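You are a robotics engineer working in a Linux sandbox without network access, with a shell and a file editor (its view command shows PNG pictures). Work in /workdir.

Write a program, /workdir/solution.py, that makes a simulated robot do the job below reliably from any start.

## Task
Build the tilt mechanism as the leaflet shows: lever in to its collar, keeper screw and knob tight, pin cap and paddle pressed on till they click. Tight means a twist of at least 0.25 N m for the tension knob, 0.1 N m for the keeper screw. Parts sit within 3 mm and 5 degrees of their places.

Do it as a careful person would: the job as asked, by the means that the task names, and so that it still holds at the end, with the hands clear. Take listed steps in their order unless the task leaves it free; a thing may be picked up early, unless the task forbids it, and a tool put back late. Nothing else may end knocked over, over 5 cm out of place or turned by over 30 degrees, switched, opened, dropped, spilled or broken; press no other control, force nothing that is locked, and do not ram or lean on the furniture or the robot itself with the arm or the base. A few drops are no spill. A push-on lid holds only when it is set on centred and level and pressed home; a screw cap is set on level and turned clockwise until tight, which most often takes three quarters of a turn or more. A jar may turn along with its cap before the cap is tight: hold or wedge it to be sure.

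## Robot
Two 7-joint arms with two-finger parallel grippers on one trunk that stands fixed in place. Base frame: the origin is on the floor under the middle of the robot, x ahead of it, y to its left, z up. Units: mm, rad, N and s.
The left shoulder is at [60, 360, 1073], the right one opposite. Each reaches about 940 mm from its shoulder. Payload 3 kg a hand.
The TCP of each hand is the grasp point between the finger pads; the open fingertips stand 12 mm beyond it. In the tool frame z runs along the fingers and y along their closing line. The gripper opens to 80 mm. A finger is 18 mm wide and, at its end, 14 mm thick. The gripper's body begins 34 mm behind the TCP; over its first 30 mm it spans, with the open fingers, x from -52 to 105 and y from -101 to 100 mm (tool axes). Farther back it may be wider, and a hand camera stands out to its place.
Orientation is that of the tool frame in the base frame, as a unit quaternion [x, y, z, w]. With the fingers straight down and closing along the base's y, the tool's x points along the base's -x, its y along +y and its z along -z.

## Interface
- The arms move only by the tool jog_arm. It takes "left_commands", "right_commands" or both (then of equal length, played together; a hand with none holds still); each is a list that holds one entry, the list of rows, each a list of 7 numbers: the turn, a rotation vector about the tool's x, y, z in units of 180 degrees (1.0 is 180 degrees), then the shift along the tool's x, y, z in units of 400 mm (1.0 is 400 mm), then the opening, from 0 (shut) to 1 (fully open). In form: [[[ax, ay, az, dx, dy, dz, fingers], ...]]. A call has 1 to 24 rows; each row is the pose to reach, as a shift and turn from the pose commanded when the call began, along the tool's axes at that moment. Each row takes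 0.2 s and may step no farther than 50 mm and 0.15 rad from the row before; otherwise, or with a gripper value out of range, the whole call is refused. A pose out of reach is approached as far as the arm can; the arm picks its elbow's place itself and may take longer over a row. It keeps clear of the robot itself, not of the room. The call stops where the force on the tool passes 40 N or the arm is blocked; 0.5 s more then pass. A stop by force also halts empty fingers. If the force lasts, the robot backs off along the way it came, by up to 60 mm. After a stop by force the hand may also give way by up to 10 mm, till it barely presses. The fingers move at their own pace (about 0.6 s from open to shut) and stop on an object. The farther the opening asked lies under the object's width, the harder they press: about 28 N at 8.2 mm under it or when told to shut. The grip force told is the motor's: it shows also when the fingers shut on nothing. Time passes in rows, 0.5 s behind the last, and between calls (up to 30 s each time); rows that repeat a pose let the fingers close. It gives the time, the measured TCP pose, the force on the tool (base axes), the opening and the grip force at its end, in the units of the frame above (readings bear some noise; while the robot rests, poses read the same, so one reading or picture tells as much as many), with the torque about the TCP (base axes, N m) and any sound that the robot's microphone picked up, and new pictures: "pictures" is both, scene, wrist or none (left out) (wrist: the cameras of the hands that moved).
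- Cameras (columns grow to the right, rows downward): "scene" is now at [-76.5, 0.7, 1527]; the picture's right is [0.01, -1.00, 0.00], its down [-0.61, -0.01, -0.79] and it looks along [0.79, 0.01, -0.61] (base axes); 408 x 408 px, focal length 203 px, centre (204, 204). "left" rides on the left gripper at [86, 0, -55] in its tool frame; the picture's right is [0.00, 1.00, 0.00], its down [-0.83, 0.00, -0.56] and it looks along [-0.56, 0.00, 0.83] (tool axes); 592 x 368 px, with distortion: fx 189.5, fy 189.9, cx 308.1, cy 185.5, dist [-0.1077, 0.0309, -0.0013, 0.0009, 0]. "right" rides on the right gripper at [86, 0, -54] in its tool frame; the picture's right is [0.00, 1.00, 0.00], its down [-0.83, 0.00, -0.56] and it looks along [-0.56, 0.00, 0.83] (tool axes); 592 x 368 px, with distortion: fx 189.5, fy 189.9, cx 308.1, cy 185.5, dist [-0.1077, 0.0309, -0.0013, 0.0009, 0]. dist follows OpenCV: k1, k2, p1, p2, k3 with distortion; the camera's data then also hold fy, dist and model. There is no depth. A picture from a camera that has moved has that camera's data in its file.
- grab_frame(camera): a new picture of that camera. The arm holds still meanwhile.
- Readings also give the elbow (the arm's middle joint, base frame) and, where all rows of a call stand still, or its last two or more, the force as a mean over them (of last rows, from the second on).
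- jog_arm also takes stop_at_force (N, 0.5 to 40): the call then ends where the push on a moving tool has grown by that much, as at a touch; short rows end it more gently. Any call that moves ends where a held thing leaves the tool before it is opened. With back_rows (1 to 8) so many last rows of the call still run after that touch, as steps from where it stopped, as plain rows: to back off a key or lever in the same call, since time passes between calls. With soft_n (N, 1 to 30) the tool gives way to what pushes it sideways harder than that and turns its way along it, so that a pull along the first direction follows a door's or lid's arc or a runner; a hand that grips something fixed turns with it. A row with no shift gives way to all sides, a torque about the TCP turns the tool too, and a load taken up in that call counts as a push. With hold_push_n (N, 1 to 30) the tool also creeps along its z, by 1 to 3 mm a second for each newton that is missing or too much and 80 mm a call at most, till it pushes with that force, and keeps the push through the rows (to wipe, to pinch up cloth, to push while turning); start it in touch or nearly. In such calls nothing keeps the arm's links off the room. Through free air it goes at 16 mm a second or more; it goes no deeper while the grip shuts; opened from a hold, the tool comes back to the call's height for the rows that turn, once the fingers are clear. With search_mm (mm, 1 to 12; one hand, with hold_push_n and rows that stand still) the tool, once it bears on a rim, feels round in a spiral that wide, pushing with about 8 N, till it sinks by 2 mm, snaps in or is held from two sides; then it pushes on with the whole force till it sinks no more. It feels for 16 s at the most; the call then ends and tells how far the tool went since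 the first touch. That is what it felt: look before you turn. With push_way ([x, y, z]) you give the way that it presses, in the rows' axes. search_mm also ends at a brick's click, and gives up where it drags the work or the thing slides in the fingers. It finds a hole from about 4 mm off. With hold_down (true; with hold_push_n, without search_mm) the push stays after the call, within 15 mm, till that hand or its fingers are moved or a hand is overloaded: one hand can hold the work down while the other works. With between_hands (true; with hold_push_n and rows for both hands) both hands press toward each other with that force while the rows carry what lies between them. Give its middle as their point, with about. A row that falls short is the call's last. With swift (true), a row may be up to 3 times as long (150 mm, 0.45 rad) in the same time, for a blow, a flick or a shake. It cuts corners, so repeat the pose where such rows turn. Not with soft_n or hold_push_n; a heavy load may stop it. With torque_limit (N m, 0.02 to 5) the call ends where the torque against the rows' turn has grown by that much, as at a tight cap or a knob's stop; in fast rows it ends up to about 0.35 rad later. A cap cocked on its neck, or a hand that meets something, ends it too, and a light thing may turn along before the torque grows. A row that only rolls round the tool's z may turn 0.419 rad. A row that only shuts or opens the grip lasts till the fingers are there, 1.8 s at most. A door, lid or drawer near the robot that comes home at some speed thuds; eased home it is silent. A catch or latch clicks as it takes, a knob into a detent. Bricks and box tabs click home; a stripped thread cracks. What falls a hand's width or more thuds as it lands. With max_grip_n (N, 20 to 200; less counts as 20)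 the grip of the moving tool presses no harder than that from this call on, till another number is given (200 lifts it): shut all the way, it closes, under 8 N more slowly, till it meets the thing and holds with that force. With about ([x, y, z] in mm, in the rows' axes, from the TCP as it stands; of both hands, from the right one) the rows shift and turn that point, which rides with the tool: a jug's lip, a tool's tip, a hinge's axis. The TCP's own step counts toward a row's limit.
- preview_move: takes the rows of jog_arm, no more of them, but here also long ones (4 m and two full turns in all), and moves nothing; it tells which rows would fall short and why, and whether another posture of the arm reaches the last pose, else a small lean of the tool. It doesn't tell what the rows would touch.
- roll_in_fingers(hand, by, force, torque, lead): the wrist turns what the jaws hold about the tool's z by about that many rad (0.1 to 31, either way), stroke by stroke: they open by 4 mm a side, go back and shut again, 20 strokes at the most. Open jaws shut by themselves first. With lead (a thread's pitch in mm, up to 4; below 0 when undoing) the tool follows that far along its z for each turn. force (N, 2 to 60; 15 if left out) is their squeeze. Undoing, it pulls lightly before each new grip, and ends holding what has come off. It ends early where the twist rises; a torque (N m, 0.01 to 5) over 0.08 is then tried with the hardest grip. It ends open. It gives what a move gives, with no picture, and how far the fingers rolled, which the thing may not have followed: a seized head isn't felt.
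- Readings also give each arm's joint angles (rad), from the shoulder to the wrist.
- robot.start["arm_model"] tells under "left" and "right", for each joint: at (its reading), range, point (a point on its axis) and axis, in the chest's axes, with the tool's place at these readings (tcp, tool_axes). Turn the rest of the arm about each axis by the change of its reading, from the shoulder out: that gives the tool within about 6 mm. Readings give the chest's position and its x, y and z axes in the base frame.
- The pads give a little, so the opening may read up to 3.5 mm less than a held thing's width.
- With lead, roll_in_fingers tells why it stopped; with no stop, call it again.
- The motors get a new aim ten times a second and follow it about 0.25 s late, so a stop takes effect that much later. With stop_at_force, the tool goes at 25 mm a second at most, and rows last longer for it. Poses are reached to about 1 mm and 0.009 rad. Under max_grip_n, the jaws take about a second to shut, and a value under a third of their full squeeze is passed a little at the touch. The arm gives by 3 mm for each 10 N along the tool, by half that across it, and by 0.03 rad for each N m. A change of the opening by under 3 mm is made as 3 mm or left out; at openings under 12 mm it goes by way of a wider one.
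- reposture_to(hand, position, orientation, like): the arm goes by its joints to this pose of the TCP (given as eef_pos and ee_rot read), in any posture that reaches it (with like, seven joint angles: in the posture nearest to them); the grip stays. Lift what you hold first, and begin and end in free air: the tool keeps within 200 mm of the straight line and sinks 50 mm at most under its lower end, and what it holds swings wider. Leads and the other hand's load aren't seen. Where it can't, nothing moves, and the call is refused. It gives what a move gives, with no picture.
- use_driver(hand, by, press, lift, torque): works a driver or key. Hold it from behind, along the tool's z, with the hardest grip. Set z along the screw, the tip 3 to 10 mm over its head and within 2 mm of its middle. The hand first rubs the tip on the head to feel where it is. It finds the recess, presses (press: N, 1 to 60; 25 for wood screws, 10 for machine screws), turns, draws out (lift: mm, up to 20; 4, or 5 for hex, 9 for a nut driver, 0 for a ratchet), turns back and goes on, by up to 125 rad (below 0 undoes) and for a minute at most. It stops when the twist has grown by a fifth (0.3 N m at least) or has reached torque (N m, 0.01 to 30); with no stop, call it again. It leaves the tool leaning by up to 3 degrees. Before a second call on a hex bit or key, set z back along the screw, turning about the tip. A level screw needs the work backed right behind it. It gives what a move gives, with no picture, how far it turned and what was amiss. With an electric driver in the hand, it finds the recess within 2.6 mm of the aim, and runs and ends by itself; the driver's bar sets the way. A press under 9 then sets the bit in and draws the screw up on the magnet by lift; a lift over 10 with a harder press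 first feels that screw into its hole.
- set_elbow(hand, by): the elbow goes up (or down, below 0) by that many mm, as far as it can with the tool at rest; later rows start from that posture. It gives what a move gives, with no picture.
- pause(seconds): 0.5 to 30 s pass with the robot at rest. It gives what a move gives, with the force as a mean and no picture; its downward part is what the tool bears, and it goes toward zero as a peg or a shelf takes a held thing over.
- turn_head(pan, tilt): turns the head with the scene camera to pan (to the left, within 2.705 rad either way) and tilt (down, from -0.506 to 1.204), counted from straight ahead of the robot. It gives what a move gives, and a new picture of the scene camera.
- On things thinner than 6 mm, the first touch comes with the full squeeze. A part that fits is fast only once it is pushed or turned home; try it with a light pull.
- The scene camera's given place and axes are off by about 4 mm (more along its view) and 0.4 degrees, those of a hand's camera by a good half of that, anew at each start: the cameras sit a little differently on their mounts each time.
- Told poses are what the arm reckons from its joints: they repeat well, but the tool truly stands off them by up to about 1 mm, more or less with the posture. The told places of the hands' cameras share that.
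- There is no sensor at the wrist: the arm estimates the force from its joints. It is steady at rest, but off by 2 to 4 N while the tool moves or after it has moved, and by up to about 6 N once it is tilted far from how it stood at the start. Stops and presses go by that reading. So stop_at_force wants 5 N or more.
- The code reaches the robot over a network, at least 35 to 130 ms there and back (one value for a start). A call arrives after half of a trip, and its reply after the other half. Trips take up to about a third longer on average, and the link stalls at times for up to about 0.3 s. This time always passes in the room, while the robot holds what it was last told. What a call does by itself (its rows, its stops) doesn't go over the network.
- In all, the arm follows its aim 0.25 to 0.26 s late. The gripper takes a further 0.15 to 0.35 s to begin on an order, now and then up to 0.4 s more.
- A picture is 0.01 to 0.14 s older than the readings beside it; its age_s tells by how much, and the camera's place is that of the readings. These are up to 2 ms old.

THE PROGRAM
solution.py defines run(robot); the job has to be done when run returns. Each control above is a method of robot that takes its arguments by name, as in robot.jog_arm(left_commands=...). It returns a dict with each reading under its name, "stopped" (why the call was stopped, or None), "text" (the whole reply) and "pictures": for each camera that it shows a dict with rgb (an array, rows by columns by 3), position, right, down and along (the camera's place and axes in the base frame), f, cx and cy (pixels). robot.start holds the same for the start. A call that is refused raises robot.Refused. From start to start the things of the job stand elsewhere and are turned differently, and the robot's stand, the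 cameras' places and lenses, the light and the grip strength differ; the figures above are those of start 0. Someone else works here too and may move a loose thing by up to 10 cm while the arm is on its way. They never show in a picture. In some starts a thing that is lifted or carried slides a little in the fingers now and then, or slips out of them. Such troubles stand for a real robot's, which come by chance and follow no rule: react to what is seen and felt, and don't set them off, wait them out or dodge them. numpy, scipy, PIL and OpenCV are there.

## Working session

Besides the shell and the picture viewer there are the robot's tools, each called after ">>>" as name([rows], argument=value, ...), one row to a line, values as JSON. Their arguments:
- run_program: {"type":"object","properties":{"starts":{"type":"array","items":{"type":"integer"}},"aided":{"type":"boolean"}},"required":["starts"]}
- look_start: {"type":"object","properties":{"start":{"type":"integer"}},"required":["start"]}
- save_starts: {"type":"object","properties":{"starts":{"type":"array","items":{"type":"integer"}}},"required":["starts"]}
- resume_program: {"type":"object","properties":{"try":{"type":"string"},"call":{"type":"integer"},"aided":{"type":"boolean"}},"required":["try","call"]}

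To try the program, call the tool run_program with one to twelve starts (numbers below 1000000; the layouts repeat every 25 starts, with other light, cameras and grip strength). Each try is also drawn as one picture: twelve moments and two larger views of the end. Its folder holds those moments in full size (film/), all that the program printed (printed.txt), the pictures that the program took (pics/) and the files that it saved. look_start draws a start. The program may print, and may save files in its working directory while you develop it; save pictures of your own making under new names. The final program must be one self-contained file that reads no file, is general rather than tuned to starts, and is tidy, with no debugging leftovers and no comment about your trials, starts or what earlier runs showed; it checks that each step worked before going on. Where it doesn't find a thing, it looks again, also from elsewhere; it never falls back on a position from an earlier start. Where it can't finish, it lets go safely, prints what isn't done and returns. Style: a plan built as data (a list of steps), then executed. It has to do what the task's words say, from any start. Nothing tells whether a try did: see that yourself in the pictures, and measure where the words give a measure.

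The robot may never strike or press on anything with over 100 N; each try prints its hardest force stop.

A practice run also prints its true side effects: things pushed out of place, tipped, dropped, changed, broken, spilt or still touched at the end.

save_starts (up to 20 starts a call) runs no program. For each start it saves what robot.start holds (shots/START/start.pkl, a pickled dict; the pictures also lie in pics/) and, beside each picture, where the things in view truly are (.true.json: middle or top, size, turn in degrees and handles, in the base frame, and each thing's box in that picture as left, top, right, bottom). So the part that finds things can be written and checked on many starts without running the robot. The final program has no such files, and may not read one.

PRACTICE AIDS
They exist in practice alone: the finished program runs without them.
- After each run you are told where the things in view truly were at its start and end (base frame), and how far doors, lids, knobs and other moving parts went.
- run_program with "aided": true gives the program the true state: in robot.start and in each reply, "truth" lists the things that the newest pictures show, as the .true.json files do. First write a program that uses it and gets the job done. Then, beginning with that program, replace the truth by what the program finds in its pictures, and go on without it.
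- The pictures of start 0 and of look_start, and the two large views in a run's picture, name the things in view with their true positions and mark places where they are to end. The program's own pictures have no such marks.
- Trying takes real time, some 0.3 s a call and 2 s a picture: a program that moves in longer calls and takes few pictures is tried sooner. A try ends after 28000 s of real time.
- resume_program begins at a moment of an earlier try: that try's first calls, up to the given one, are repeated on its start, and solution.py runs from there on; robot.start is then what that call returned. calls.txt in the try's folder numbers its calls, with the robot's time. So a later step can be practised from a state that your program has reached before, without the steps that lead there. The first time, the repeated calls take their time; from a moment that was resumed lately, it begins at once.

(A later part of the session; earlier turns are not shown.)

```bash
cd /workdir; cat src/c_camera2.py
```

```text
# ---------------------------------------------------------------- finding things

CELL = 2.5
FREELY = 0.75  # a fit that may lean freely finds more support by chance


def ramp(value, low, high):
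    return np.clip((value - low) / (high - low), 0, 1)


def cells(low, high):
    return np.stack(np.meshgrid(np.arange(low[0], high[0], CELL), np.arange(low[1], high[1], CELL), indexing="ij"), -1)


def square(centre, radius):
    return centre + np.moveaxis(np.mgrid[-radius:radius + 1, -radius:radius + 1, :1], 0, -1)[:, :, 0]


def beyond(board, points):
    """How far the points lie outside the board's outline."""
    return (np.abs(apply(inv(board), points)[..., :2]) - (175, 450)).max(-1)


def floor(board, points, margin=0):
    """The height of the board or the table under the points."""
    return np.where(beyond(board, points) < margin, BOARD, TABLE)


def head_down(name, pose):
    """Whether this is the screw on its head, for which one that lies or leans is easily taken."""
    return name == "screw" and pose[2, 2] < -0.9


def gleam(shot, pose, moves):
    """How much brighter the head of a lying screw shows than what is next to it, for each move in the picture."""
    if abs(pose[2, 2]) > 0.9:
        return 5
    spots = np.array([(-4.8, 0, 13.2), (-2.3, 0, 9), (-2, 4.2, 13.4), (-2, -4.2, 13.4)])
    tones = shot.sample(shot.tone, shot.project(apply(frame(pose[:3, 2], pose[:3, 3]), spots)) + moves)
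    return 10 * np.tanh(3 * (tones[..., 0] - tones[..., 1:].max(-1)))


class Evidence:
    """The colours in some shots, leaving out the pixels that known things explain."""

    def __init__(self, shots, board=None, blockers=()):
        self.shots, self.board, self.blockers, self.known = shots, board, blockers, {}
        self.lookalikes = [thing for thing in blockers if thing[0] is not SHAPES["board"]]

    def layers(self, colour):
        if colour not in self.known:
            self.known[colour] = [np.float32(self.colours(shot, colour)) for shot in self.shots]
        return zip(self.shots, self.known[colour])

    def colours(self, shot, colour):
        """For each pixel: how much it looks like the colour, if it counts, and its vote for or against a part of that colour."""
        height, width = shot.rgb.shape[:2]
        spread = lambda values: cv2.resize(np.float32(values).reshape(height // 4, width // 4), (width, height))
        eye, rays = shot.camera[:3, 3], shot.rays(np.mgrid[1.5:width:4, 1.5:height:4].T.reshape(-1, 2))
        alike = {"orange": (), "red": (SHAPES["stop"], SHAPES[DRIVER], SHAPES["surroundings"])}.get(colour, SHAPES.values())
        counts = shot.sees(eye + 1000 * rays, [thing for thing in self.lookalikes if thing[0] in alike], 3)
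        red, green, blue = np.moveaxis(np.log((shot.smooth + 10) / (shot.hand.wood + 10)), 2, 0)
        if colour == "wood":
            return np.dstack([ramp(red - blue, -0.3, -0.15) * ramp(green, -0.9, -0.6), spread(counts) ** 2])
        behind = eye + rays * (TABLE - eye[2]) / np.minimum(rays[:, 2:], -0.01)
        table = spread((apply(inv(self.board), behind)[:, :2] > (-218, -595)).all(1)) * (blue - red < 0.75)
        behind = eye + rays * (BOARD - eye[2]) / np.minimum(rays[:, 2:], -0.01)
        bare = np.uint8(np.where((table > 0.5) | (colour == "speck"), shot.rgb[..., 2], shot.hand.wood[2]))
        around = np.log((cv2.medianBlur(bare, 17 if colour == "speck" else 125) + 10.0) / (shot.hand.wood[2] + 10))
        on_board, hue = spread(beyond(self.board, behind)) < -3, blue - red
        table_hue = np.median(np.r_[hue[(table > 0.5) & ~on_board & (hue > 0.3)], 0.48])
        unlike_table = np.maximum(ramp(table_hue - hue, 0.04, 0.1), ramp(around - blue, 0.1, 0.3)) * ramp(hue, 0.14, 0.24)
        grey = np.maximum(ramp(hue, 0.05, 0.22) * on_board, cv2.morphologyEx(np.float32(unlike_table), cv2.MORPH_OPEN, None))
        plain = ramp(green - red, -0.3, -0.1)
        like = {"grey": np.maximum(grey, ramp(-green, 0.6, 1)) * plain,
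                "dark": np.maximum(grey * ramp(-green, 0, 0.3), ramp(-green, 0.5, 0.9)) * plain,
                "speck": np.maximum(grey * on_board, ramp(np.abs(around - blue), 0.05, 0.25)) * ramp(green - red, -0.08, -0.02),
                "red": ramp(red + blue - 2 * green, 0.3, 0.6),
                "orange": ramp(red - blue, 0.25, 0.55) * ramp(green - blue, 0, 0.15)}[colour]
        counts, sure = spread(counts) ** 2 * table, 1 if colour in ("red", "orange") else ramp(hue, 0.14, 0.3)
        return np.dstack([like, counts, cv2.GaussianBlur((like * (0.5 + 0.9 * sure) - 0.4) * counts, (0, 0), 1)])

    def agreement(self, colour, points):
        """How much the shots agree that the points have the colour; near shots count most."""
        total = weights = 0
        for shot, layers in self.layers(colour):
            values = shot.sample(layers, shot.project(points))
            weight = values[..., 1] * (300 / np.maximum(norm(points - shot.camera[:3, 3]), 200)) ** 3
            total, weights = total + weight * values[..., 0], weights + weight
        return np.float32(total / (weights + 0.15))

    def painted(self, name, pose):
        """How well the inside of a part at this pose has the part's colours."""
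        shares = []
        for colour, low, high in PARTS[name].paints:
            points = SHAPES[name].between(low, high)
            shares.append(self.agreement(colour, apply(pose, 0.8 * points + 0.2 * points.mean(0))).mean())
        return np.mean(shares)

    def cover(self, name, turns, middles, centre):
        """For each of many poses near the centre, the votes of the pixels that the part would cover."""
        points, normals = SHAPES[name].skin[:, None] @ np.float32(turns.as_matrix()).transpose(0, 2, 1)
        points, total = points + np.float32(middles)[:, None], 0
        for shot, layers in self.layers(PARTS[name].paints[-1][0]):
            sight = points - np.float32(shot.camera[:3, 3])
            areas = np.abs((normals * sight).sum(-1)) / norm(sight) ** 3 * norm(centre - shot.camera[:3, 3]) ** 2
            total = total + (areas * shot.sample(layers, shot.project(points))[..., 2]).mean(1)
        return 2 * total / len(self.shots) - 0.03 * np.maximum(floor(self.board, points, -2) - points[..., 2], 0).max(1)

    def tumbled(self, name, centre, radius):
        """Yields poses near the centre in which a part, lying in any way at all, best covers its colour in the shots."""
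        shape, chance, found = SHAPES[name], np.random.default_rng(0), []
        spots = centre * (1, 1, 0) + chance.uniform((-radius, -radius, TABLE), (radius, radius, BOARD + 65), (60000, 3))
        spots = spots[np.argsort(-self.agreement(PARTS[name].paints[-1][0], spots))[:600]]
        turns = Rotation.random(3000, random_state=0)
        middles = chance.choice(spots, 3000) + 0.6 * turns.apply(chance.choice(shape.skin[0], 3000))
        best = np.argsort(-self.cover(name, turns, middles, centre))
        for count, spread in zip((300, 150, 100, 60, 40, 30, 30, 20, 20, 20), np.geomspace(1, 0.12, 10)):
            parents = np.repeat(best[:count], 900 // count)
            steps = chance.normal(0, spread, (len(parents), 7)) * (np.arange(len(parents)) % (900 // count) > 0)[:, None]
            turns = Rotation.from_rotvec(steps[:, :3] * min(0.5, 20 / shape.size.max())) * turns[parents]
            turns, middles = turns * Rotation.from_rotvec(0.4 * steps[:, 3:4] * Z), middles[parents] + 4 * steps[:, 4:]
            scores = self.cover(name, turns, middles, centre).reshape(count, -1)
            best = (scores.argmax(1) + np.arange(count) * scores.shape[1])[np.argsort(-scores.max(1))]
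        for axes, middle in zip(turns[best].as_matrix(), middles[best]):
            if not any(norm(middle - at) < 8 and angle(axes[:, 2], other[:, 2]) < 15
                       and (PARTS[name].spin < 180 or abs(axes[:, 0] @ other[:, 0]) > 0.95) for other, at in found):
                found.append((axes, middle))
                yield rigid(axes, middle) @ shift(-shape.middle)

    def candidates(self, name, rest, ground, count):
        """The likeliest poses of a part that rests in the given way somewhere on the ground."""
        shape = SHAPES[name]
        radius = (norm(apply(rest, shape.corners)[:, :2]).max() // CELL + 4) * CELL
        around = cells((-radius, -radius), (radius + 1, radius + 1))
        headings = np.zeros(1) if PARTS[name].spin < 180 and abs(rest[2, 2]) > 0.99 else np.arange(0, 360, 7.5 if radius > 70 else 20)
        slices = []
        for colour, low, high in PARTS[name].paints:
            heights = apply(rest, shape.between(low, high))[:, 2]
            for share in (0.03, 0.48, 0.95) if np.ptp(heights) > 12 and abs(rest[2, 2]) > 0.9 else (0.48,):
                height = heights.min() + share * np.ptp(heights)
                points = np.dstack([around, around[..., :1] * 0 + height]).reshape(-1, 3)
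                slices.append((self.agreement(colour, ground + height * Z) ** 2, points, low, high))
        scores = np.zeros((len(headings), *ground.shape[:2]), np.float32)
        for score, yaw in zip(scores, headings):
            local = [(apply(inv(turn(Z, yaw) @ rest), points), low, high) for _, points, low, high in slices]
            away = np.array([np.max([shape.distance(p), low - p[:, 2], p[:, 2] - high], 0) for p, low, high in local])
            inside, halo = away < 0.3, (away > 2) & (away < 7)
            kernels = np.float32(inside / inside.sum() - 0.7 * halo / halo.sum()).reshape(-1, *around.shape[:2])
            matches = [cv2.filter2D(seen, -1, kernel, borderType=cv2.BORDER_CONSTANT) for (seen, *_), kernel in zip(slices, kernels)]
            score += np.sum(matches, 0) + 8 * (len(PARTS[name].paints) > 1) * np.min(matches, 0)  # both colours have to show
        index = np.indices(scores.shape, sparse=True)
        for _ in range(count):
            k, i, j = np.unravel_index(scores.argmax(), scores.shape)
            yield shift(ground[i, j]) @ turn(Z, headings[k]) @ rest
            alike = np.abs((headings - headings[k] + 180) % 360 - 180) < 50
            scores[alike[index[0]] & (np.hypot(index[1] - i, index[2] - j) * CELL < max(0.55 * radius, 10))] = -9

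    def weigh(self, name, found, least=0):
        """Lets a fit's support count the part's colours too; at the table's front edge or the leaflet it shows only these."""
        between = np.interp(apply(inv(self.board) @ found.pose, SHAPES[name].middle)[0], (-212, -204, 180, 190), (0, 1, 1, 0))
        found.support *= max(ramp(self.painted(name, found.pose), -0.1, 0.6), least) * ramp(found.count, 0, 30) * between
        return found

    def overlap(self, name, pose):
        """How deep a part at this pose would reach into the known things."""
        points = apply(pose, SHAPES[name].cloud)
        return -min(shape.distance(apply(inv(at), points)).min() for shape, at in self.blockers)

    def nearest(self, point, count):
        return sorted(self.shots, key=lambda s: norm(s.camera[:3, 3] - point) + 999 * ~s.sees(point[None], self.blockers)[0])[:count]

    def scan_screw(self, ground, poses):
        """The screw is too small and shiny to be drawn onto its edges, so its poses are tried all over a bit of ground."""
        origin = ground.mean((0, 1))
        shots = self.nearest(origin, 3)
        scores = np.zeros((len(poses), *ground.shape[:2]), np.float32)
        for shot in shots:
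            moves = (shot.project(ground + 4 * Z) - shot.project(origin + 4 * Z))[:, :, None]
            for score, pose in zip(scores, shift(origin) @ poses):
                own = np.float32(shot.along_edges(SHAPES["screw"], pose, moves) + gleam(shot, pose, moves))
                score += cv2.GaussianBlur(own + cv2.dilate(own, None), (0, 0), 0.6) / 2 / len(shots)
        k, i, j = np.unravel_index(scores.argmax(), scores.shape)
        best = shift(ground[i, j]) @ poses[k]
        room = min(shape.distance(apply(inv(pose), ground[i, j][None] + 4 * Z))[0] for shape, pose in self.lookalikes)
        return Fit(best, scores.max() / 60 * ramp(self.painted("screw", best), 0, 0.25) * ramp(room, -20, 14), 0)

    def refit(self, name, pose):
        """Fits a part that should be very near the pose."""
        middle = apply(pose, SHAPES[name].middle)
        if name == "screw":
            foot = middle * (1, 1, 0) + lowest(name, pose) * Z
            return self.scan_screw(square(foot, 3), [shift(-foot) @ pose])
        return self.weigh(name, fit(SHAPES[name], pose, self.shots, (2, 2, 0.1, 0.1, 0.1, 2), blockers=self.blockers), 0.3)

    def examine(self, name, pose):
        """Fits a part near the pose; at the board's edge it may lean."""
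        shape, middle = SHAPES[name], apply(pose, SHAPES[name].middle)
        if name == "screw":
            lying = [turn(Z, yaw) @ resting(name, *PARTS[name].rests[0]) for yaw in range(0, 360, 15)]
            ground = square(middle, 8)
            ground[..., 2] = floor(self.board, ground)
            return self.scan_screw(ground, lying + [resting(name, *INVERTED)])
        outside = beyond(self.board, apply(pose, shape.corners))
        poses, slack = [pose], (4, 4, 0.5, 0.3, 0.3, 8)
        if outside.min() < 2 and outside.max() > -2 and shape.size.max() < 100:
            out = unit([beyond(self.board, middle + axis) - beyond(self.board, middle) for axis in np.eye(3)])
            edge = (middle - out * beyond(self.board, middle)) * (1, 1, 0) + BOARD * Z
            poses.append(about(grounded(name, pose, BOARD), edge, turn(np.cross(Z, out), 19)))
            slack = (4, 4, 3, 8, 8, 8)
        reaches = (6, 4, 3, 2, 1.5) if shape.size.max() > 30 else (3, 2, 1.5, 1.5)
        fits = [fit(shape, pose, self.nearest(middle, 4), slack, reaches, self.blockers) for pose in poses]
        return self.weigh(name, max(fits, key=lambda f: f.support))

    def judged(self, name, found):
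        """The fit with its support raised by how well it covers the part's colour, and lowered if it would sink in or float."""
        corners, middle = apply(found.pose, SHAPES[name].corners), apply(found.pose, SHAPES[name].middle)
        height, overlap = (corners[:, 2] - floor(self.board, corners, -2)).min(), self.overlap(name, found.pose)
        cover = self.cover(name, Rotation.from_matrix(found.pose[None, :3, :3]), middle[None], middle)[0]
        doubt = max(ramp(-height, 2, 6), ramp(overlap, 5, 9), ramp(min(height, -overlap), 2.5, 6))
        return replace(found, support=(found.support + 0.15 * (cover - 0.3)) * (1 - 0.5 * doubt))

    def loosen(self, name, pose, rounds):
        """Fits a part that may lean, perch or have slid: tries from poses scattered around the best one so far."""
        shape, chance, best = SHAPES[name], np.random.default_rng(0), Fit(pose, -1, 0)
        spread = np.r_[2 + shape.size / 12, [min(400 / shape.size.max(), 12)] * 3]
        for i in range(rounds):
            centre = best.pose @ shift(shape.middle)
            start = centre @ twist(chance.normal(0, spread) * (chance.random(6) < 0.45) * (i > 0)) @ inv(centre) @ best.pose
            found = self.weigh(name, fit(shape, start, self.shots, (4, 4, 4, 8, 8, 8), blockers=self.blockers))
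            best = ranked([best, self.judged(name, replace(found, support=FREELY * found.support))])[0]
        return best

    def scrutinise(self, name, pose, guess):
        """The best fit of a part that was at the pose and may now lie in any way near the guess."""
        centre, radius = apply(guess, SHAPES[name].middle), 20 + 0.6 * SHAPES[name].size.max()
        fits = ranked([self.examine(name, pose)] + self.search(name, centre, radius))
        if head_down(name, fits[0].pose):
            starts = itertools.islice((start for start in self.tumbled(name, centre, radius) if start[2, 2] > -0.2), 5)
            others = [self.loosen(name, start, 25) for start in starts]
            fits = ranked(fits + [replace(found, support=1.25 * found.support) for found in others if found.pose[2, 2] > -0.2])
        if name in ("screw", "plate"):
            return fits[0]
        fits = ranked(self.judged(name, found) for found in fits)
        if fits[0].support < 0.48:
            poses = [guess, *itertools.islice(self.tumbled(name, centre, radius), 6)]
            fits = ranked(fits[:2] + [self.loosen(name, start, 6) for start in poses])
        if 0.05 < fits[0].support < 0.42:
            fits = ranked(fits + [self.loosen(name, found.pose, 50) for found in fits[:3]])
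        return fits[0]

    def ground(self, xy):
        """The points on the table, the board or the plate's deck at these places."""
        points = np.dstack([xy, floor(self.board, np.dstack([xy, xy[..., :1]]))])
        for pose in (pose for shape, pose in self.blockers if shape is SHAPES["plate"]):
            inside = lambda z: SHAPES["plate"].distance(apply(inv(pose), points + z * Z).reshape(-1, 3)).reshape(xy.shape[:2]) < 0
            points[..., 2] += 18 * inside(9) + 2.8 * inside(19.4)
        return points

    def search(self, name, centre, radius):
        """The best places of a part within the radius of the centre, best first; a fallen part needs more support."""
        part, (x, y) = PARTS[name], self.board[:2, 3]
        low, high = np.maximum(centre[:2] - radius, (x - 225, y - 580)), np.minimum(centre[:2] + radius, (x + 195, y + 800))
        ground = self.ground(cells(np.minimum(low, high - 20), np.maximum(high, low + 20)))
        fits = [] if part.cradle is None else [self.examine(name, self.board @ part.cradle)]
        if not fits or fits[0].support < 0.4:
            for rest in part.rests:
                fallen = rest != part.rests[0] and name != "screw"
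                if not fallen or max(found.support for found in fits) < 0.33:
                    poses = self.candidates(name, resting(name, *rest), ground, 12 if name == "screw" else 6)
                    for found in [self.examine(name, pose) for pose in poses]:
                        found.support *= (0.75 if fallen else 1) * (0.5 if self.overlap(name, found.pose) > 3.5 else 1)
                        fits.append(found)
        return ranked(fits)


def ranked(fits):
    return sorted(fits, key=lambda found: -found.support)


def find_ring(shot, face, bright, dark):
    """Looks on a face, within 3 mm of its origin, for a bright and a dark circle of these radii: the contrast and the centre."""
    spots = np.moveaxis(np.mgrid[-3:3.1:0.25, -3:3.1:0.25, :1], 0, -1).reshape(-1, 1, 3)
    circle = np.array([turn(Z, degrees)[:3, 0] for degrees in range(0, 360, 15)])
    tones = [shot.sample(shot.tone, shot.project(apply(face, spots + radius * circle))) for radius in (bright, dark)]
    contrast = np.sort(tones[0] - tones[1])[:, :len(circle) // 2].mean(1)
    return contrast.max(), spots[contrast.argmax(), 0]


def find_tip(shot, length):
    """The tip of the held screwdriver in the tool's frame, or None: the dark spot in which its shiny shaft ends."""
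    tone = shot.smooth.mean(2)
    dark = cv2.GaussianBlur(np.log((cv2.medianBlur(np.uint8(tone), 15) + np.float32(15.5)) / (tone + 15)), (0, 0), 0.6)
    tips = np.array(list(itertools.product(np.arange(-25, 25, 0.25), np.arange(-15, 15, 0.25), [length])))
    at = lambda share, side=0: shot.sample(dark, shot.project(apply(shot.tool, tips * share + side * Y)), cv2.INTER_CUBIC)
    shaft = np.mean([np.minimum(at(share), 0.08) for share in np.arange(0.7, 0.96, 0.03)], 0)
    merit = at(0.99) + shaft - np.maximum(at(1.06), 0) - (at(0.99, 4.5) + at(0.99, -4.5)) / 2
    return tips[merit.argmax()] if merit.max() > 0.17 else None


def find_board(shots):
    xy = cells((450, -750), (1070, 850))
    ground = np.dstack([xy, np.full(xy.shape[:2], BOARD)])
    wood = Evidence(shots).agreement("wood", ground)
    best = cv2.blur(wood, (int(900 / CELL), int(350 / CELL)), borderType=cv2.BORDER_CONSTANT).argmax()
    pose = shift(ground.reshape(-1, 3)[best])
    return fit(SHAPES["board"], pose, shots, (8, 8, 0, 0, 0, 2), (8, 6, 4, 3, 2, 1.5), axes=pose)
```

```bash
cd /workdir; cat src/g_moves.py src/f_sight.py
```

```text
# ---------------------------------------------------------------- choosing grips, picking up and setting down

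@dataclass(eq=False)
class Place:
    """Where a part is taken or let go."""
    pose: np.ndarray
    shifts: np.ndarray  # from that pose to where the part comes from, in the base frame
    play: float  # how much wider than the part the fingers stand
    leans: tuple = (0,)  # how far the part may lean when it is let go, as shares of the angle at which it would fall over
    scoops: list = field(default_factory=list)  # further grips for the part as it lies here
    rated: dict = field(default_factory=dict)


@dataclass
class Move:
    cost: float
    hand: Hand
    name: str
    grip: Grip
    source: np.ndarray  # the part's pose, turned as the grip wants it
    target: Place


def on_floor(pose):
    return Place(pose, np.outer((0, 20, 50), Z), 12)


def in_seat(bench, name):
    seat, way = bench.seat(name), np.array(PARTS[name].way, float)
    return Place(seat, np.linspace(way[-1], way[0], 3) @ seat[:3, :3].T, 8)


def slid(tool, step):
    """The tool moved by as much of the step as lets the open fingers slide past what is between them."""
    return shift(step - tool[:3, 1] * (tool[:3, 1] @ step)) @ tool


def leaning(name, pose, grip, share):
    """The part tipped so that the hand stands more upright, by a share of the angle at which it would fall over."""
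    corners, middle = apply(pose, SHAPES[name].corners), apply(pose, SHAPES[name].middle)
    side, feet = unit((pose @ grip.pose)[:3, 2] * (1, 1, 0) + 1e-6 * X), corners[corners[:, 2] < corners[:, 2].min() + 1]
    edge = feet[(feet @ side).argmax()]
    degrees = share * np.clip(np.degrees(np.arctan2((edge - middle) @ side, middle[2] - edge[2])), 0, 56)
    return grounded(name, about(pose, edge, turn(np.cross(Z, side), degrees)), edge[2] + 0.22 * degrees)


def access(bench, hand, name, grip, place, cloud):
    """The cost of having a part in the grip at the place, and its pose there with the best of its turns."""
    if (hand, grip) not in place.rated:
        turned = [place.pose @ spin for spin in PARTS[name].turns]
        for share in place.leans:
            poses = [leaning(name, pose, grip, share) if share else pose for pose in turned]
            ways = [[slid(pose @ grip.pose, step) for step in place.shifts] for pose in poses]
            ways = [[way[0], way[0] @ shift(0, 0, -40), *way[1:]] for way in ways]
            slant = [grip.rough * 2 * (1 + way[0][2, 2] + 2 * abs(way[0][2, 1])) for way in ways]
            best, cost = bench.rate(hand, ways, grip.width + min(place.play, grip.play), cloud, slant)
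            place.rated[hand, grip] = cost + 4 * share, None if best is None else poses[best]
            if best is not None:
                break
    return place.rated[hand, grip]


def from_above(name, grip, place):
    """Whether the hand would come anywhere near from above."""
    return ((place.pose[2, :3] @ PARTS[name].turns[:, :3, :3]) @ grip.pose[:3, 2]).min() < 0.8 * place.leans[-1] - 0.2


def transfer(bench, hands, name, source, target, rough, cloud):
    """The cheapest move of a part from one place to another, or None."""
    best, same_side_up = None, (source.pose[2, :3] @ PARTS[name].turns[:, :3, :3] @ target.pose[2, :3]).max() > 0.6
    for grip, hand in itertools.product(sorted(PARTS[name].grips + source.scoops * int(same_side_up), key=lambda g: g.cost), hands):
        if best and best.cost < grip.cost + 1.5:
            break
        if grip.hand not in (None, hand.name):
            continue
        if grip.rough and not (rough and from_above(name, grip, source) and from_above(name, grip, target)):
            continue
        cost = grip.cost
        for place in sorted((source, target), key=lambda p: -len(p.rated)):
            cost += access(bench, hand, name, grip, place, cloud)[0] if cost < np.inf else 0
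        if cost < (best.cost if best else np.inf):
            best = Move(cost, hand, name, grip, source.rated[hand, grip][1], target)
    return best


def scoops(bench, name, cloud):
    """Rough grips on a small part from whichever side has room; it may turn as the fingers close."""
    pose, shape, hand, found = bench.poses[name], SHAPES[name], bench.left, []
    corners, cloud = apply(pose, shape.corners), cloud[norm(cloud - pose[:3, 3]) < 330]
    centre = (corners.min(0) + corners.max(0)) / 2
    for yaw, pitch, x in itertools.product(range(0, 360, 15), (0, -15, 15, -30, 30, -45), (0, 4, -4, 7, -7)):
        tool = turn(Z, yaw) @ turn(Y, pitch) @ DOWN
        across = (corners - centre) @ tool[:3, 1]
        width = np.ptp(across)
        tool = shift(centre) @ tool @ shift(x, (across.min() + across.max()) / 2, -9.6)
        rise = max(1 - bench.headroom(hand.shape(width + 8), tool), 0)
        tool = shift(0, 0, rise) @ tool
        room = min(gap(hand.shape(width + 8), shift(0, 0, up) @ tool, cloud) for up in (0, 20))
        if rise < 0.15 * np.ptp(corners[:, 2]) and room > 1 and hand.shape(width + 8).distance(apply(inv(tool), corners)).min() > 1:
            cost = 2 + abs(pitch) / 15 + abs(x) / 4 + 2 * width / shape.size.min() + 4 / (room + 1)
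            found.append(Grip(inv(pose) @ tool, width, cost, True, width - shape.size.min() / 2, 8 + 4 * (room > 4)))
    return sorted(found, key=lambda grip: grip.cost)[:80]


def free_spots(bench, name):
    """Spots that are free and away from the work; roomy, near ones on the side of the part's hand come first."""
    spots = apply(bench.board, list(itertools.product(range(-150, 61, 10), range(-550, 551, 10), [0])))
    spots[:, 2] = floor(bench.board, spots)
    radius = np.ptp(apply(resting(name, *PARTS[name].rests[0]), SHAPES[name].corners), axis=0)[:2].min() / 2
    room = np.minimum(cKDTree(bench.points(name)[:, :2]).query(spots[:, :2])[0], np.abs(beyond(bench.board, spots)) + 15) - radius
    across = np.maximum(-bench.hand_for(name).side * spots[:, 1] + spots[:, 0] - 760, 0)
    merit = np.minimum(room, 70) - 0.08 * norm(spots - bench.middle(name)) - 0.5 * across
    merit[(room < 24) | (norm(spots - (bench.board @ WORK)[:3, 3]) < 190 + radius)] = -np.inf
    for _ in range(6):
        if merit.max() > -np.inf:
            spot = spots[merit.argmax()]
            merit[norm(spots - spot) < 60] = -np.inf
            yield spot


def free_poses(bench, name, spot, rests):
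    """The poses in which a part can lie at the spot."""
    shape, cloud = SHAPES[name], bench.points(name)
    for rest in rests:
        for yaw in range(0, 1 if PARTS[name].spin < 180 and abs(rest[0]) == 90 else 360, 30):
            pose = shift(spot) @ turn(Z, yaw) @ resting(name, *rest)
            if gap(shape, pose, cloud) > 15 and np.ptp(floor(bench.board, apply(pose, shape.corners), -4)) == 0:
                yield pose


def routes(bench, name, source, onward, poses, cloud):
    """Yields the cheapest first move of the routes that stop over at one, two, three of the poses; None where there is none."""
    own, stations, goals, rough = bench.hand_for(name), [on_floor(pose) for pose in poses], [(onward, 0)], False
    while True:
        reached = {}
        for station, (goal, rest) in itertools.product(stations, goals):
            move = station not in reached and transfer(bench, [own], name, station, goal or station, rough, cloud)
            if move:
                reached[station] = move.cost + rest
        goals = [(replace(station, leans=(0, 0.5, 0.8), rated={}), rest) for station, rest in sorted(reached.items(), key=lambda r: r[1])]
        moves = ((transfer(bench, [own, own.other], name, source, goal, True, cloud), rest) for goal, rest in goals)
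        moves = itertools.islice((replace(move, cost=move.cost + rest) for move, rest in moves if move), 6)
        yield min(moves, key=lambda move: move.cost, default=None)
        stations, rough = [station for station in stations if station not in reached], True


def stopover(bench, name, onward, cloud):
    """The first of the fewest moves after which a part's own hand can take it to the onward place; or None."""
    source = replace(on_floor(bench.poses[name]), scoops=scoops(bench, name, cloud) if name in PEBBLES else [])
    for place, hands, rough in [(source, bench.hands, True)] + [(onward, [bench.hand_for(name)], False)] * bool(onward):
        if not transfer(bench, hands, name, place, place, rough, cloud):
            return None
    proper, others = ([routes(bench, name, source, onward, free_poses(bench, name, spot, rests), cloud) for spot in free_spots(bench, name)]
                      for rests in (PARTS[name].rests[:1], PARTS[name].rests))
    return next(filter(None, map(next, proper + others[:3] * 3)), None)


def pick(bench, move):
    """Looks once more from right above, takes the part and lifts it."""
    hand, name, grip = move.hand, move.name, move.grip
    bench.park(hand.other)
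    bench.travel(hand, slid(move.source @ grip.pose, 50 * Z), grip.width + grip.play)
    found = Evidence([hand.look()], bench.board, bench.things(name)).refit(name, move.source)
    if found.support < 0.1:
        hand.barred.append(move.source @ grip.pose)
        bench.vain[name].append(bench.middle(name))
        raise Trouble(f"the {name} is no longer where it was")
    bench.poses[name], tool = found.pose, found.pose @ grip.pose
    bench.homes.setdefault(name, found.pose)
    hand.feel(slid(tool, 40 * Z), slid(tool, 8 * Z), step=5)
    hand.feel(tool)
    arrived = norm(hand.pose[:3, 3] - tool[:3, 3]) < 2.5
    if arrived:
        hand.fingers(grip.squeeze)
    if not (arrived and hand.bears(grip)):
        hand.barred.append(tool)
        bench.vain[name].append(bench.middle(name))
        hand.fingers(grip.width + grip.play)
        hand.feel(slid(hand.aim, 50 * Z), force=12, step=5)
        raise Trouble(f"the {hand.name} hand did not get hold of the {name}")
    x, _, z = (inv(tool) @ hand.pose)[:3, 3]
    hand.held, hand.move, hand.grip = name, replace(move, source=found.pose), replace(grip, pose=grip.pose @ shift(x, 0, z))
    del bench.poses[name]
    hand.line(shift(0, 0, 25) @ hand.aim, step=6)
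    if not hand.bears(grip):
        raise Trouble(f"the {name} did not stay in the {hand.name} hand")


def approach(bench, hand, place):
    """Carries the load to where its way into the place begins; returns the turn that it has there."""
    cost, pose = access(bench, hand, hand.held, hand.move.grip, replace(place, rated={}), bench.cloud(hand))
    if cost == np.inf:
        raise Trouble(f"there is no room to place the {hand.held}")
    bench.travel(hand, shift(place.shifts[-1]) @ pose @ hand.grip.pose)
    return inv(place.pose) @ pose


def let_go(hand):
    hand.fingers(hand.grip.width + min(hand.grip.play, 8))
    hand.held = hand.grip = None
    hand.feel(hand.aim @ shift(0, 0, -45), force=12, step=5)


def set_down(bench, hand, place):
    name = hand.held
    spin = approach(bench, hand, replace(place, shifts=place.shifts[:2]))
    check_load(bench, hand, hand.look())
    hand.feel(shift(0, 0, -4) @ place.pose @ spin @ hand.grip.pose, force=10 if name == "plate" else 5)
    bench.poses[name] = place.pose
    let_go(hand)


def movable(bench, *but):
    return [name for name in ("stop", "housing", "cap", "spring", "sleeve", "knob", "keeper", "screw", "paddle")
            if name in bench.poses and name not in but]


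def direct_move(bench, name, target, hands, gone=()):
    """The move that takes a part straight to the target if the things named in gone were away, or None."""
    return transfer(bench, hands, name, on_floor(bench.poses[name]), replace(target, rated={}), False, bench.points(name, *gone))


def next_move(bench, name, target, hands, gone=()):
    """The move that takes a part to the target, else one that brings it to a better place first; or None."""
    loose = bench.points(name, "plate", "board", *bench.mounted, *gone)
    if target and min(gap(SHAPES[name], shift(step) @ target.pose, loose) for step in target.shifts) < 2:
        return None
    direct = target and direct_move(bench, name, target, hands, gone)
    leans = PARTS[name].rests[0] == UPRIGHT and 6 < angle(bench.poses[name][:3, 2], Z) < 45
    if direct and not leans and direct.hand.failures(direct.source @ direct.grip.pose) < 2:
        return direct
    return stopover(bench, name, target and replace(target, rated={}), bench.points(name, *gone)) or direct


def in_the_way(bench, name, target, hands, waiting, planner):
    """The part without which, and without the nearer ones, the planner finds a move; or None."""
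    ends = [bench.middle(name)] + ([target.pose[:3, 3]] if target else [])
    others = sorted(movable(bench, name, *waiting), key=lambda other: norm(bench.middle(other) - ends).min())[:4]
    if planner is next_move and "gas lift" in set(bench.poses) - {name, *waiting}:  # last, as it may roll outside its cradle
        others.append("gas lift")
    return next((other for i, other in enumerate(others) if planner(bench, name, target, hands, others[:i + 1])), None)


def beside_plate(bench, name):
    """Whether a part lies along one of the long sides of the plate on which the work has begun."""
    if not bench.mounted:
        return False
    x, y, _ = np.abs(apply(inv(bench.poses["plate"]), bench.middle(name)))
    return x < 135 and 88 < y < 118


def fetch(bench, name, target=None, waiting=()):
    """Takes a part in a grip that suits the target or, without one, some free place; returns the move.

    Where no grip does, the part or its neighbours are moved first.
    """
    for _ in range(6):
        locate(bench, name)
        hands = bench.hands if name == "plate" else [bench.hand_for(name)]
        move, blocker = next_move(bench, name, target, hands), None
        if not move or (target and move.grip.cost >= AWKWARD):
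            blocker = in_the_way(bench, name, target, hands, waiting, direct_move if move else next_move)
        if blocker and (not move or next_move(bench, blocker, None, ())):
            set_aside(bench, blocker, (name, *waiting))
            continue
        if not move:
            break
        pick(bench, move)
        if not target or move.target.pose is target.pose:
            return move
        set_down(bench, move.hand, move.target)
    if beside_plate(bench, name):
        part_from_plate(bench, name)
        raise Trouble(f"the {name} lay against the plate")
    bench.vain[name].append(bench.middle(name))
    raise Trouble(f"there is no way to take the {name}")


def set_aside(bench, name, waiting=()):
    move = fetch(bench, name, waiting=waiting)
    set_down(bench, move.hand, move.target)


# ---------------------------------------------------------------- looking

class NoView(Trouble):
    """A place cannot be looked at."""


def view(bench, hand, points, distance, earlier=(), *unhidden, steep=False):
    """A picture of the points from a free side on which little hides them, and on which no earlier one was taken."""
    bench.park(hand.other)
    target, points = (points.min(0) + points.max(0)) / 2, points[::len(points) // 40 + 1]
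    blockers = [(shape, inv(pose)) for shape, pose in bench.things(*unhidden)]
    _, extents, axes = np.linalg.svd(points - points.mean(0))
    across = np.eye(3) - np.outer(axes[0], axes[0]) * (extents[0] > 3 * extents[1])  # a rod has to be seen from around it
    tools, costs = [], []
    for azimuth, tilt, farther in itertools.product(range(-120, 121, 20), (0, -11, -22, 12), (1, 1.17, 1.35)):
        tool = turn(Z, azimuth) @ turn(Y, tilt) @ DOWN
        camera = tool @ hand.lens
        eye = target - unit(camera[:3, 2] - 0.45 * steep * camera[:3, 1]) * distance * farther
        hidden = np.any([shape.hides(apply(back, points), apply(back, eye), 0) for shape, back in blockers], 0)
        repeats = sum(ramp(angle(across @ camera[:3, 2], across @ shot.camera[:3, 2]), 35, 15) for shot in earlier)
        tools.append(shift(eye - camera[:3, 3]) @ tool)
        costs.append(8 * hidden.mean() + 5 * repeats + abs(tilt) / 30 + 3 * (farther - 1) + apart(tools[-1], hand.aim) / 200)
    best, _ = bench.rate(hand, [[tool] for tool in tools], 80, bench.cloud(hand), costs, 15)
    if best is None:
        raise NoView(f"the {hand.name} hand has no place to look from")
    bench.travel(hand, tools[best], 80)
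    return hand.look()


def views(bench, hand, name, pose, count, earlier=()):
    """Pictures of a part from several sides; the loose screw shows best from close above."""
    shots, steep = list(earlier), name == "screw" and name not in bench.mounted
    distance = 105 if steep else 125 + 0.45 * SHAPES[name].size.max()
    for _ in range(count):
        shots.append(view(bench, hand, apply(pose, SHAPES[name].cloud), distance, shots, name, steep=steep))
    return shots


def looker(bench, name, point):
    """The hand to look at a point with: the part's own, unless the point lies well on the other side."""
    hand = bench.hand_for(name)
    return hand if (point[1] - bench.board[1, 3]) * hand.side > -120 else hand.other


def levelled(bench, name, pose):
    """The pose set flat on the board or the table, if it is nearly so."""
    axis, middle = pose[:3, 2], apply(pose, SHAPES[name].middle)
    for slope, _ in PARTS[name].rests:
        level = unit(axis * (1, 1, 0) + 1e-6 * X) * np.cos(np.radians(slope)) + Z * np.sin(np.radians(slope))
        flat = about(pose, middle, swing(axis, level))
        for height in (BOARD, TABLE):
            if angle(axis, level) < 6 and abs(grounded(name, flat, height) - flat)[2, 3] < 2.5:
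                return grounded(name, flat, height)
    return pose


def either_way(name, pose):
    return [pose, pose @ shift(0, 0, SHAPES[name].size[2]) @ turn(X, 180)]


def collar_end(bench, shots, pose):
    """The loose lever's pose, slid along itself and turned round till its collar and its ends fit too."""
    starts = [end @ shift(0, 0, z) for end in either_way("lever", pose) for z in range(-21, 22, 3)]
    slack = (1, 1, 1, 0.3, 0.3, 0.3)
    return ranked(fit(SHAPES["lever"], start, shots, slack, (3, 2, 1.5), bench.things("lever")) for start in starts)[0].pose


def open_end(bench, shots, pose):
    """The loose cap's pose, turned over if its hole shows at the other end."""
    ends = either_way("cap", pose)
    facing = lambda shot, i: unit(ends[i][:3, 3] - shot.camera[:3, 3]) @ ends[i][:3, 2]
    while True:
        shot, i = max(itertools.product(shots, (0, 1)), key=lambda pair: facing(*pair))
        if facing(shot, i) > 0.45 or len(shots) > 4:
            return ends[i if find_ring(shot, ends[i], 6, 2)[0] > 0.3 else 1 - i]
        shots = views(bench, shot.hand, "cap", pose, 1, shots)


def confirm(bench, name, pose, least):
    """Looks closely at where a loose part is thought to be; returns the best fit, and notes it if it has the least support."""
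    hand = looker(bench, name, apply(pose, SHAPES[name].middle))
    shots = views(bench, hand, name, pose, 3 if name == "screw" else 2)
    evidence = Evidence(shots, bench.board, bench.things(name))
    found = evidence.examine(name, pose)
    if found.support < 0.4 or head_down(name, found.pose):
        found = evidence.scrutinise(name, pose, pose)
        if found.support > 0.08 and name not in ("screw", "plate"):  # one more view decides
            shots = views(bench, hand, name, found.pose, 1, shots)
            found = Evidence(shots, bench.board, bench.things(name)).scrutinise(name, pose, found.pose)
    if found.support > least:
        right_way = {"cap": open_end, "lever": collar_end}.get(name)
        pose = right_way(bench, shots, found.pose) if right_way else found.pose
        bench.poses[name] = levelled(bench, name, either_way(name, pose)[name in REVERSIBLE and bool(pose[2, 2] < 0)])
        bench.missing.pop(name, None)
        bench.rivals.pop(name, None)
    return found


def likely_poses(bench, name):
    """Yields where a missing part may be: where it was last seen, then around there, then all over the table."""
    last, radius = bench.missing.get(name), 120 + SHAPES[name].size.max() / 2
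    if last is not None:
        yield from [last, *bench.rivals.get(name, ())]
    start = apply(bench.board, (0, 400 * bench.hand_for(name).side, 0)) if last is None else apply(last, SHAPES[name].middle)
    centres = sorted(apply(bench.board, list(itertools.product((-120, 70), range(-450, 631, 180), [0]))), key=lambda c: norm(c - start))
    patch = np.array(list(itertools.product((-60, 0, 60), (-60, 0, 60), [5])))
    for centre in [start * (1, 1, 0) + BOARD * Z] + centres:
        shots = []
        try:
            for _ in range(2):
                shots.append(view(bench, looker(bench, name, centre), centre + patch, 200, shots))
        except NoView:
            continue
        evidence = Evidence(shots, bench.board, bench.things())
        fits = evidence.search(name, centre, radius)
        if name not in ("screw", "plate"):
            fits += [evidence.loosen(name, pose, 12) for pose in itertools.islice(evidence.tumbled(name, centre, radius), 3)]
        yield from (found.pose for found in distinct(name, fits)[:2] if found.support > 0.18)


def locate(bench, name):
    """Makes sure where a loose part lies; a place where it hardly shows, or that has twice been tried in vain, comes last."""
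    if name in bench.poses:
        bench.missing[name] = bench.poses.pop(name)
    doubtful = []
    for pose in likely_poses(bench, name):
        in_vain = sum(norm(apply(pose, SHAPES[name].middle) - point) < 40 for point in bench.vain[name]) > 1
        with suppress(NoView):
            doubtful.append(Fit(pose, 0.21, 0) if in_vain else confirm(bench, name, pose, 0.21))
        if name in bench.poses:
            return
    bench.vain[name] = []
    for found in distinct(name, doubtful)[:2]:
        if found.support > 0.12 and confirm(bench, name, found.pose, 0.12).support > 0.12:
            return
    raise Trouble(f"the {name} is not to be found")


def distinct(name, fits):
    """The fits that are not at the place of a better one, best first."""
    fits = ranked(fits)
    middles = [apply(found.pose, SHAPES[name].middle) for found in fits]
    return [found for i, found in enumerate(fits) if all(norm(middles[i] - other) > 20 for other in middles[:i])]


def fit_plate(bench, pose, shots, slack, reaches):
    """Fits the plate, with what is on it, near the pose."""
    blockers = bench.things("plate", *bench.mounted) + [(SHAPES[name], pose @ seat) for name, seat in bench.mounted.items()]
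    found = fit(SHAPES["plate"], pose, shots, (slack, slack, 1, 0, 0, slack / 2), reaches, blockers, pose)
    found.pose = grounded("plate", found.pose, BOARD)
    return found


def sight_plate(bench, hand, shots=()):
    """Measures the plate anew; if it is not where it was, looks for it around there."""
    plate = bench.poses["plate"]
    shots = list(shots) or views(bench, hand, "plate", plate, 1)
    found = fit_plate(bench, plate, shots, 2, (4, 3, 2, 1.5))
    if found.support < 0.3:
        shots = views(bench, hand, "plate", plate, 2, shots)
        evidence = Evidence(shots, bench.board, bench.things("plate", *bench.mounted))
        poses = [plate] + [found.pose for found in evidence.search("plate", plate[:3, 3], 260)]
        found = max((fit_plate(bench, pose, shots, 6, (8, 6, 4, 3, 2, 1.5)) for pose in poses), key=lambda f: f.support)
        if found.support < 0.22:
            raise Trouble("the plate is not to be found")
    bench.poses["plate"], bench.watcher = found.pose, hand


def check_load(bench, hand, shot):
    """Measures how the part lies in the fingers."""
    name = hand.held
    pose, blockers = bench.pose(name), bench.things(name)
    if name == "screw":  # the lower it hangs, the nearer to the camera its head shows
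        contrast, centre = find_ring(shot, pose @ shift(0, 0, 14.6), 3.6, 5.2)
        nearer = centre @ unit(apply(inv(pose), shot.camera[:3, 3]) * (1, 1, 0))
        pose = pose @ shift(0, 0, -np.clip(nearer, 0, 2.5) * (contrast > 0 and not hand.grip.rough))
    elif name == DRIVER:
        pose = fit(SHAPES[name], pose, [shot], (1, 0.3, 1.5, 0.3, 0.3, 0.1), (6, 4, 3, 2, 1.5), blockers, hand.pose).pose
    else:  # it may have slid down between the pads; too little of the cap shows to tell
        down = unit(hand.pose[:3, 1] * hand.pose[2, 1] - Z)
        fits = [fit(SHAPES[name], shift(slid * down) @ pose, [shot], (1, 0.1, 0.5, 0.2, 0.4, 0.2), blockers=blockers, axes=hand.pose)
                for slid in ((0,) if name == "cap" else (0, 3, 6, 9))]
        merits = [max(fits[0].support, 0.19), *(found.support * share for found, share in zip(fits[1:], (0.86, 0.76, 0.68)))]
        pose = fits[np.argmax(merits)].pose
    hand.grip = replace(hand.grip, pose=inv(pose) @ hand.pose)


def seated(bench, name, shots):
    """The pose of a part if the shots show it where it was put on the plate, else None."""
    put = bench.pose(name)
    if name == "screw":  # it shows best by filling the dark hole in the keeper
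        hole = bench.poses["plate"] @ shift(*SCREW_HOLE, 59.5)
        return put if max(find_ring(shot, hole, 5.5, 1.8)[0] for shot in shots) < 0.55 else None
    found = fit(SHAPES[name], put, shots, (2, 2, 2, 2, 2, 2), (5, 4, 3, 2, 1.5), bench.things(name))
    off = (apply(inv(put) @ found.pose, SHAPES[name].middle) - SHAPES[name].middle) / (3.5, 3.5, 6 if name == "cap" else 3.5)
    return found.pose if found.support > PARTS[name].plain and norm(off) < 1 and angle(found.pose[:3, 2], put[:3, 2]) < 9 else None


def check_seat(bench, hand, name):
    """Looks whether a part is where it was put on the plate, and returns its pose there; if not, it counts as loose."""
    shots = []
    for count in (1 + (name == "cap"), 1, 1):  # from one side, a cap that has fallen right down looks seated
        shots = views(bench, hand, name, bench.pose(name), count, shots)
        sight_plate(bench, hand, shots)
        pose = seated(bench, name, shots)
        if pose is not None:
            return inv(bench.poses["plate"]) @ pose
    bench.poses[name] = bench.pose(name)
    del bench.mounted[name]
    raise Trouble(f"the {name} is not in its seat")


def survey(bench):
    """Looks over the table with both hands, and finds the board and the parts."""
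    shots = []
    for hand, places in ((bench.left, ((630, 170), (740, 200), (750, 440), (630, 460))),
                         (bench.right, ((630, -70), (740, -100), (750, -340), (630, -360)))):
        hand.fingers(80)
        own = [hand.look()]
        for x, y in places:
            hand.line(shift(x, y, 925) @ turn(Y, 12 * (x > 700)) @ DOWN)
            own.append(hand.look())
        hand.line(parked(hand))
        find_pads(hand, own[:3])
        calibrate(hand, own)
        shots += own
    board = find_board(shots)
    if board.support < 0.15:
        raise Trouble("the parts board is not to be found")
    bench.poses = {"board": board.pose, "surroundings": board.pose}
    ground = apply(board.pose, list(itertools.product(range(-160, 161, 10), range(-430, 431, 10), [0])))
    for hand in bench.hands:
        colours = [shot.sample(shot.smooth, shot.project(ground[shot.sees(ground)])) for shot in shots if shot.hand is hand]
        hand.wood = np.median(np.vstack(colours), 0)
    for least, name in itertools.product((0.33, 0.15), PARTS):
        if name not in bench.poses:
            found, *others = distinct(name, Evidence(shots, bench.board, bench.things()).search(name, bench.board[:3, 3], 999))
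            if found.support > least:
                bench.poses[name] = levelled(bench, name, found.pose)
                bench.rivals[name] = [other.pose for other in others[:3] if other.support > 0.75 * found.support]
    for name in PARTS:
        if name not in bench.poses:
            with suppress(Trouble):  # it may yet show when its neighbours are gone
                locate(bench, name)


def calibrate_cameras(bench):
    for hand in bench.hands[::-1]:
        shots = views(bench, hand, "plate", bench.poses["plate"], 4)
        sight_plate(bench, hand, shots)
        bench.poses["plate"] = grounded("plate", calibrate(hand, shots, bench.poses["plate"]), BOARD)
```

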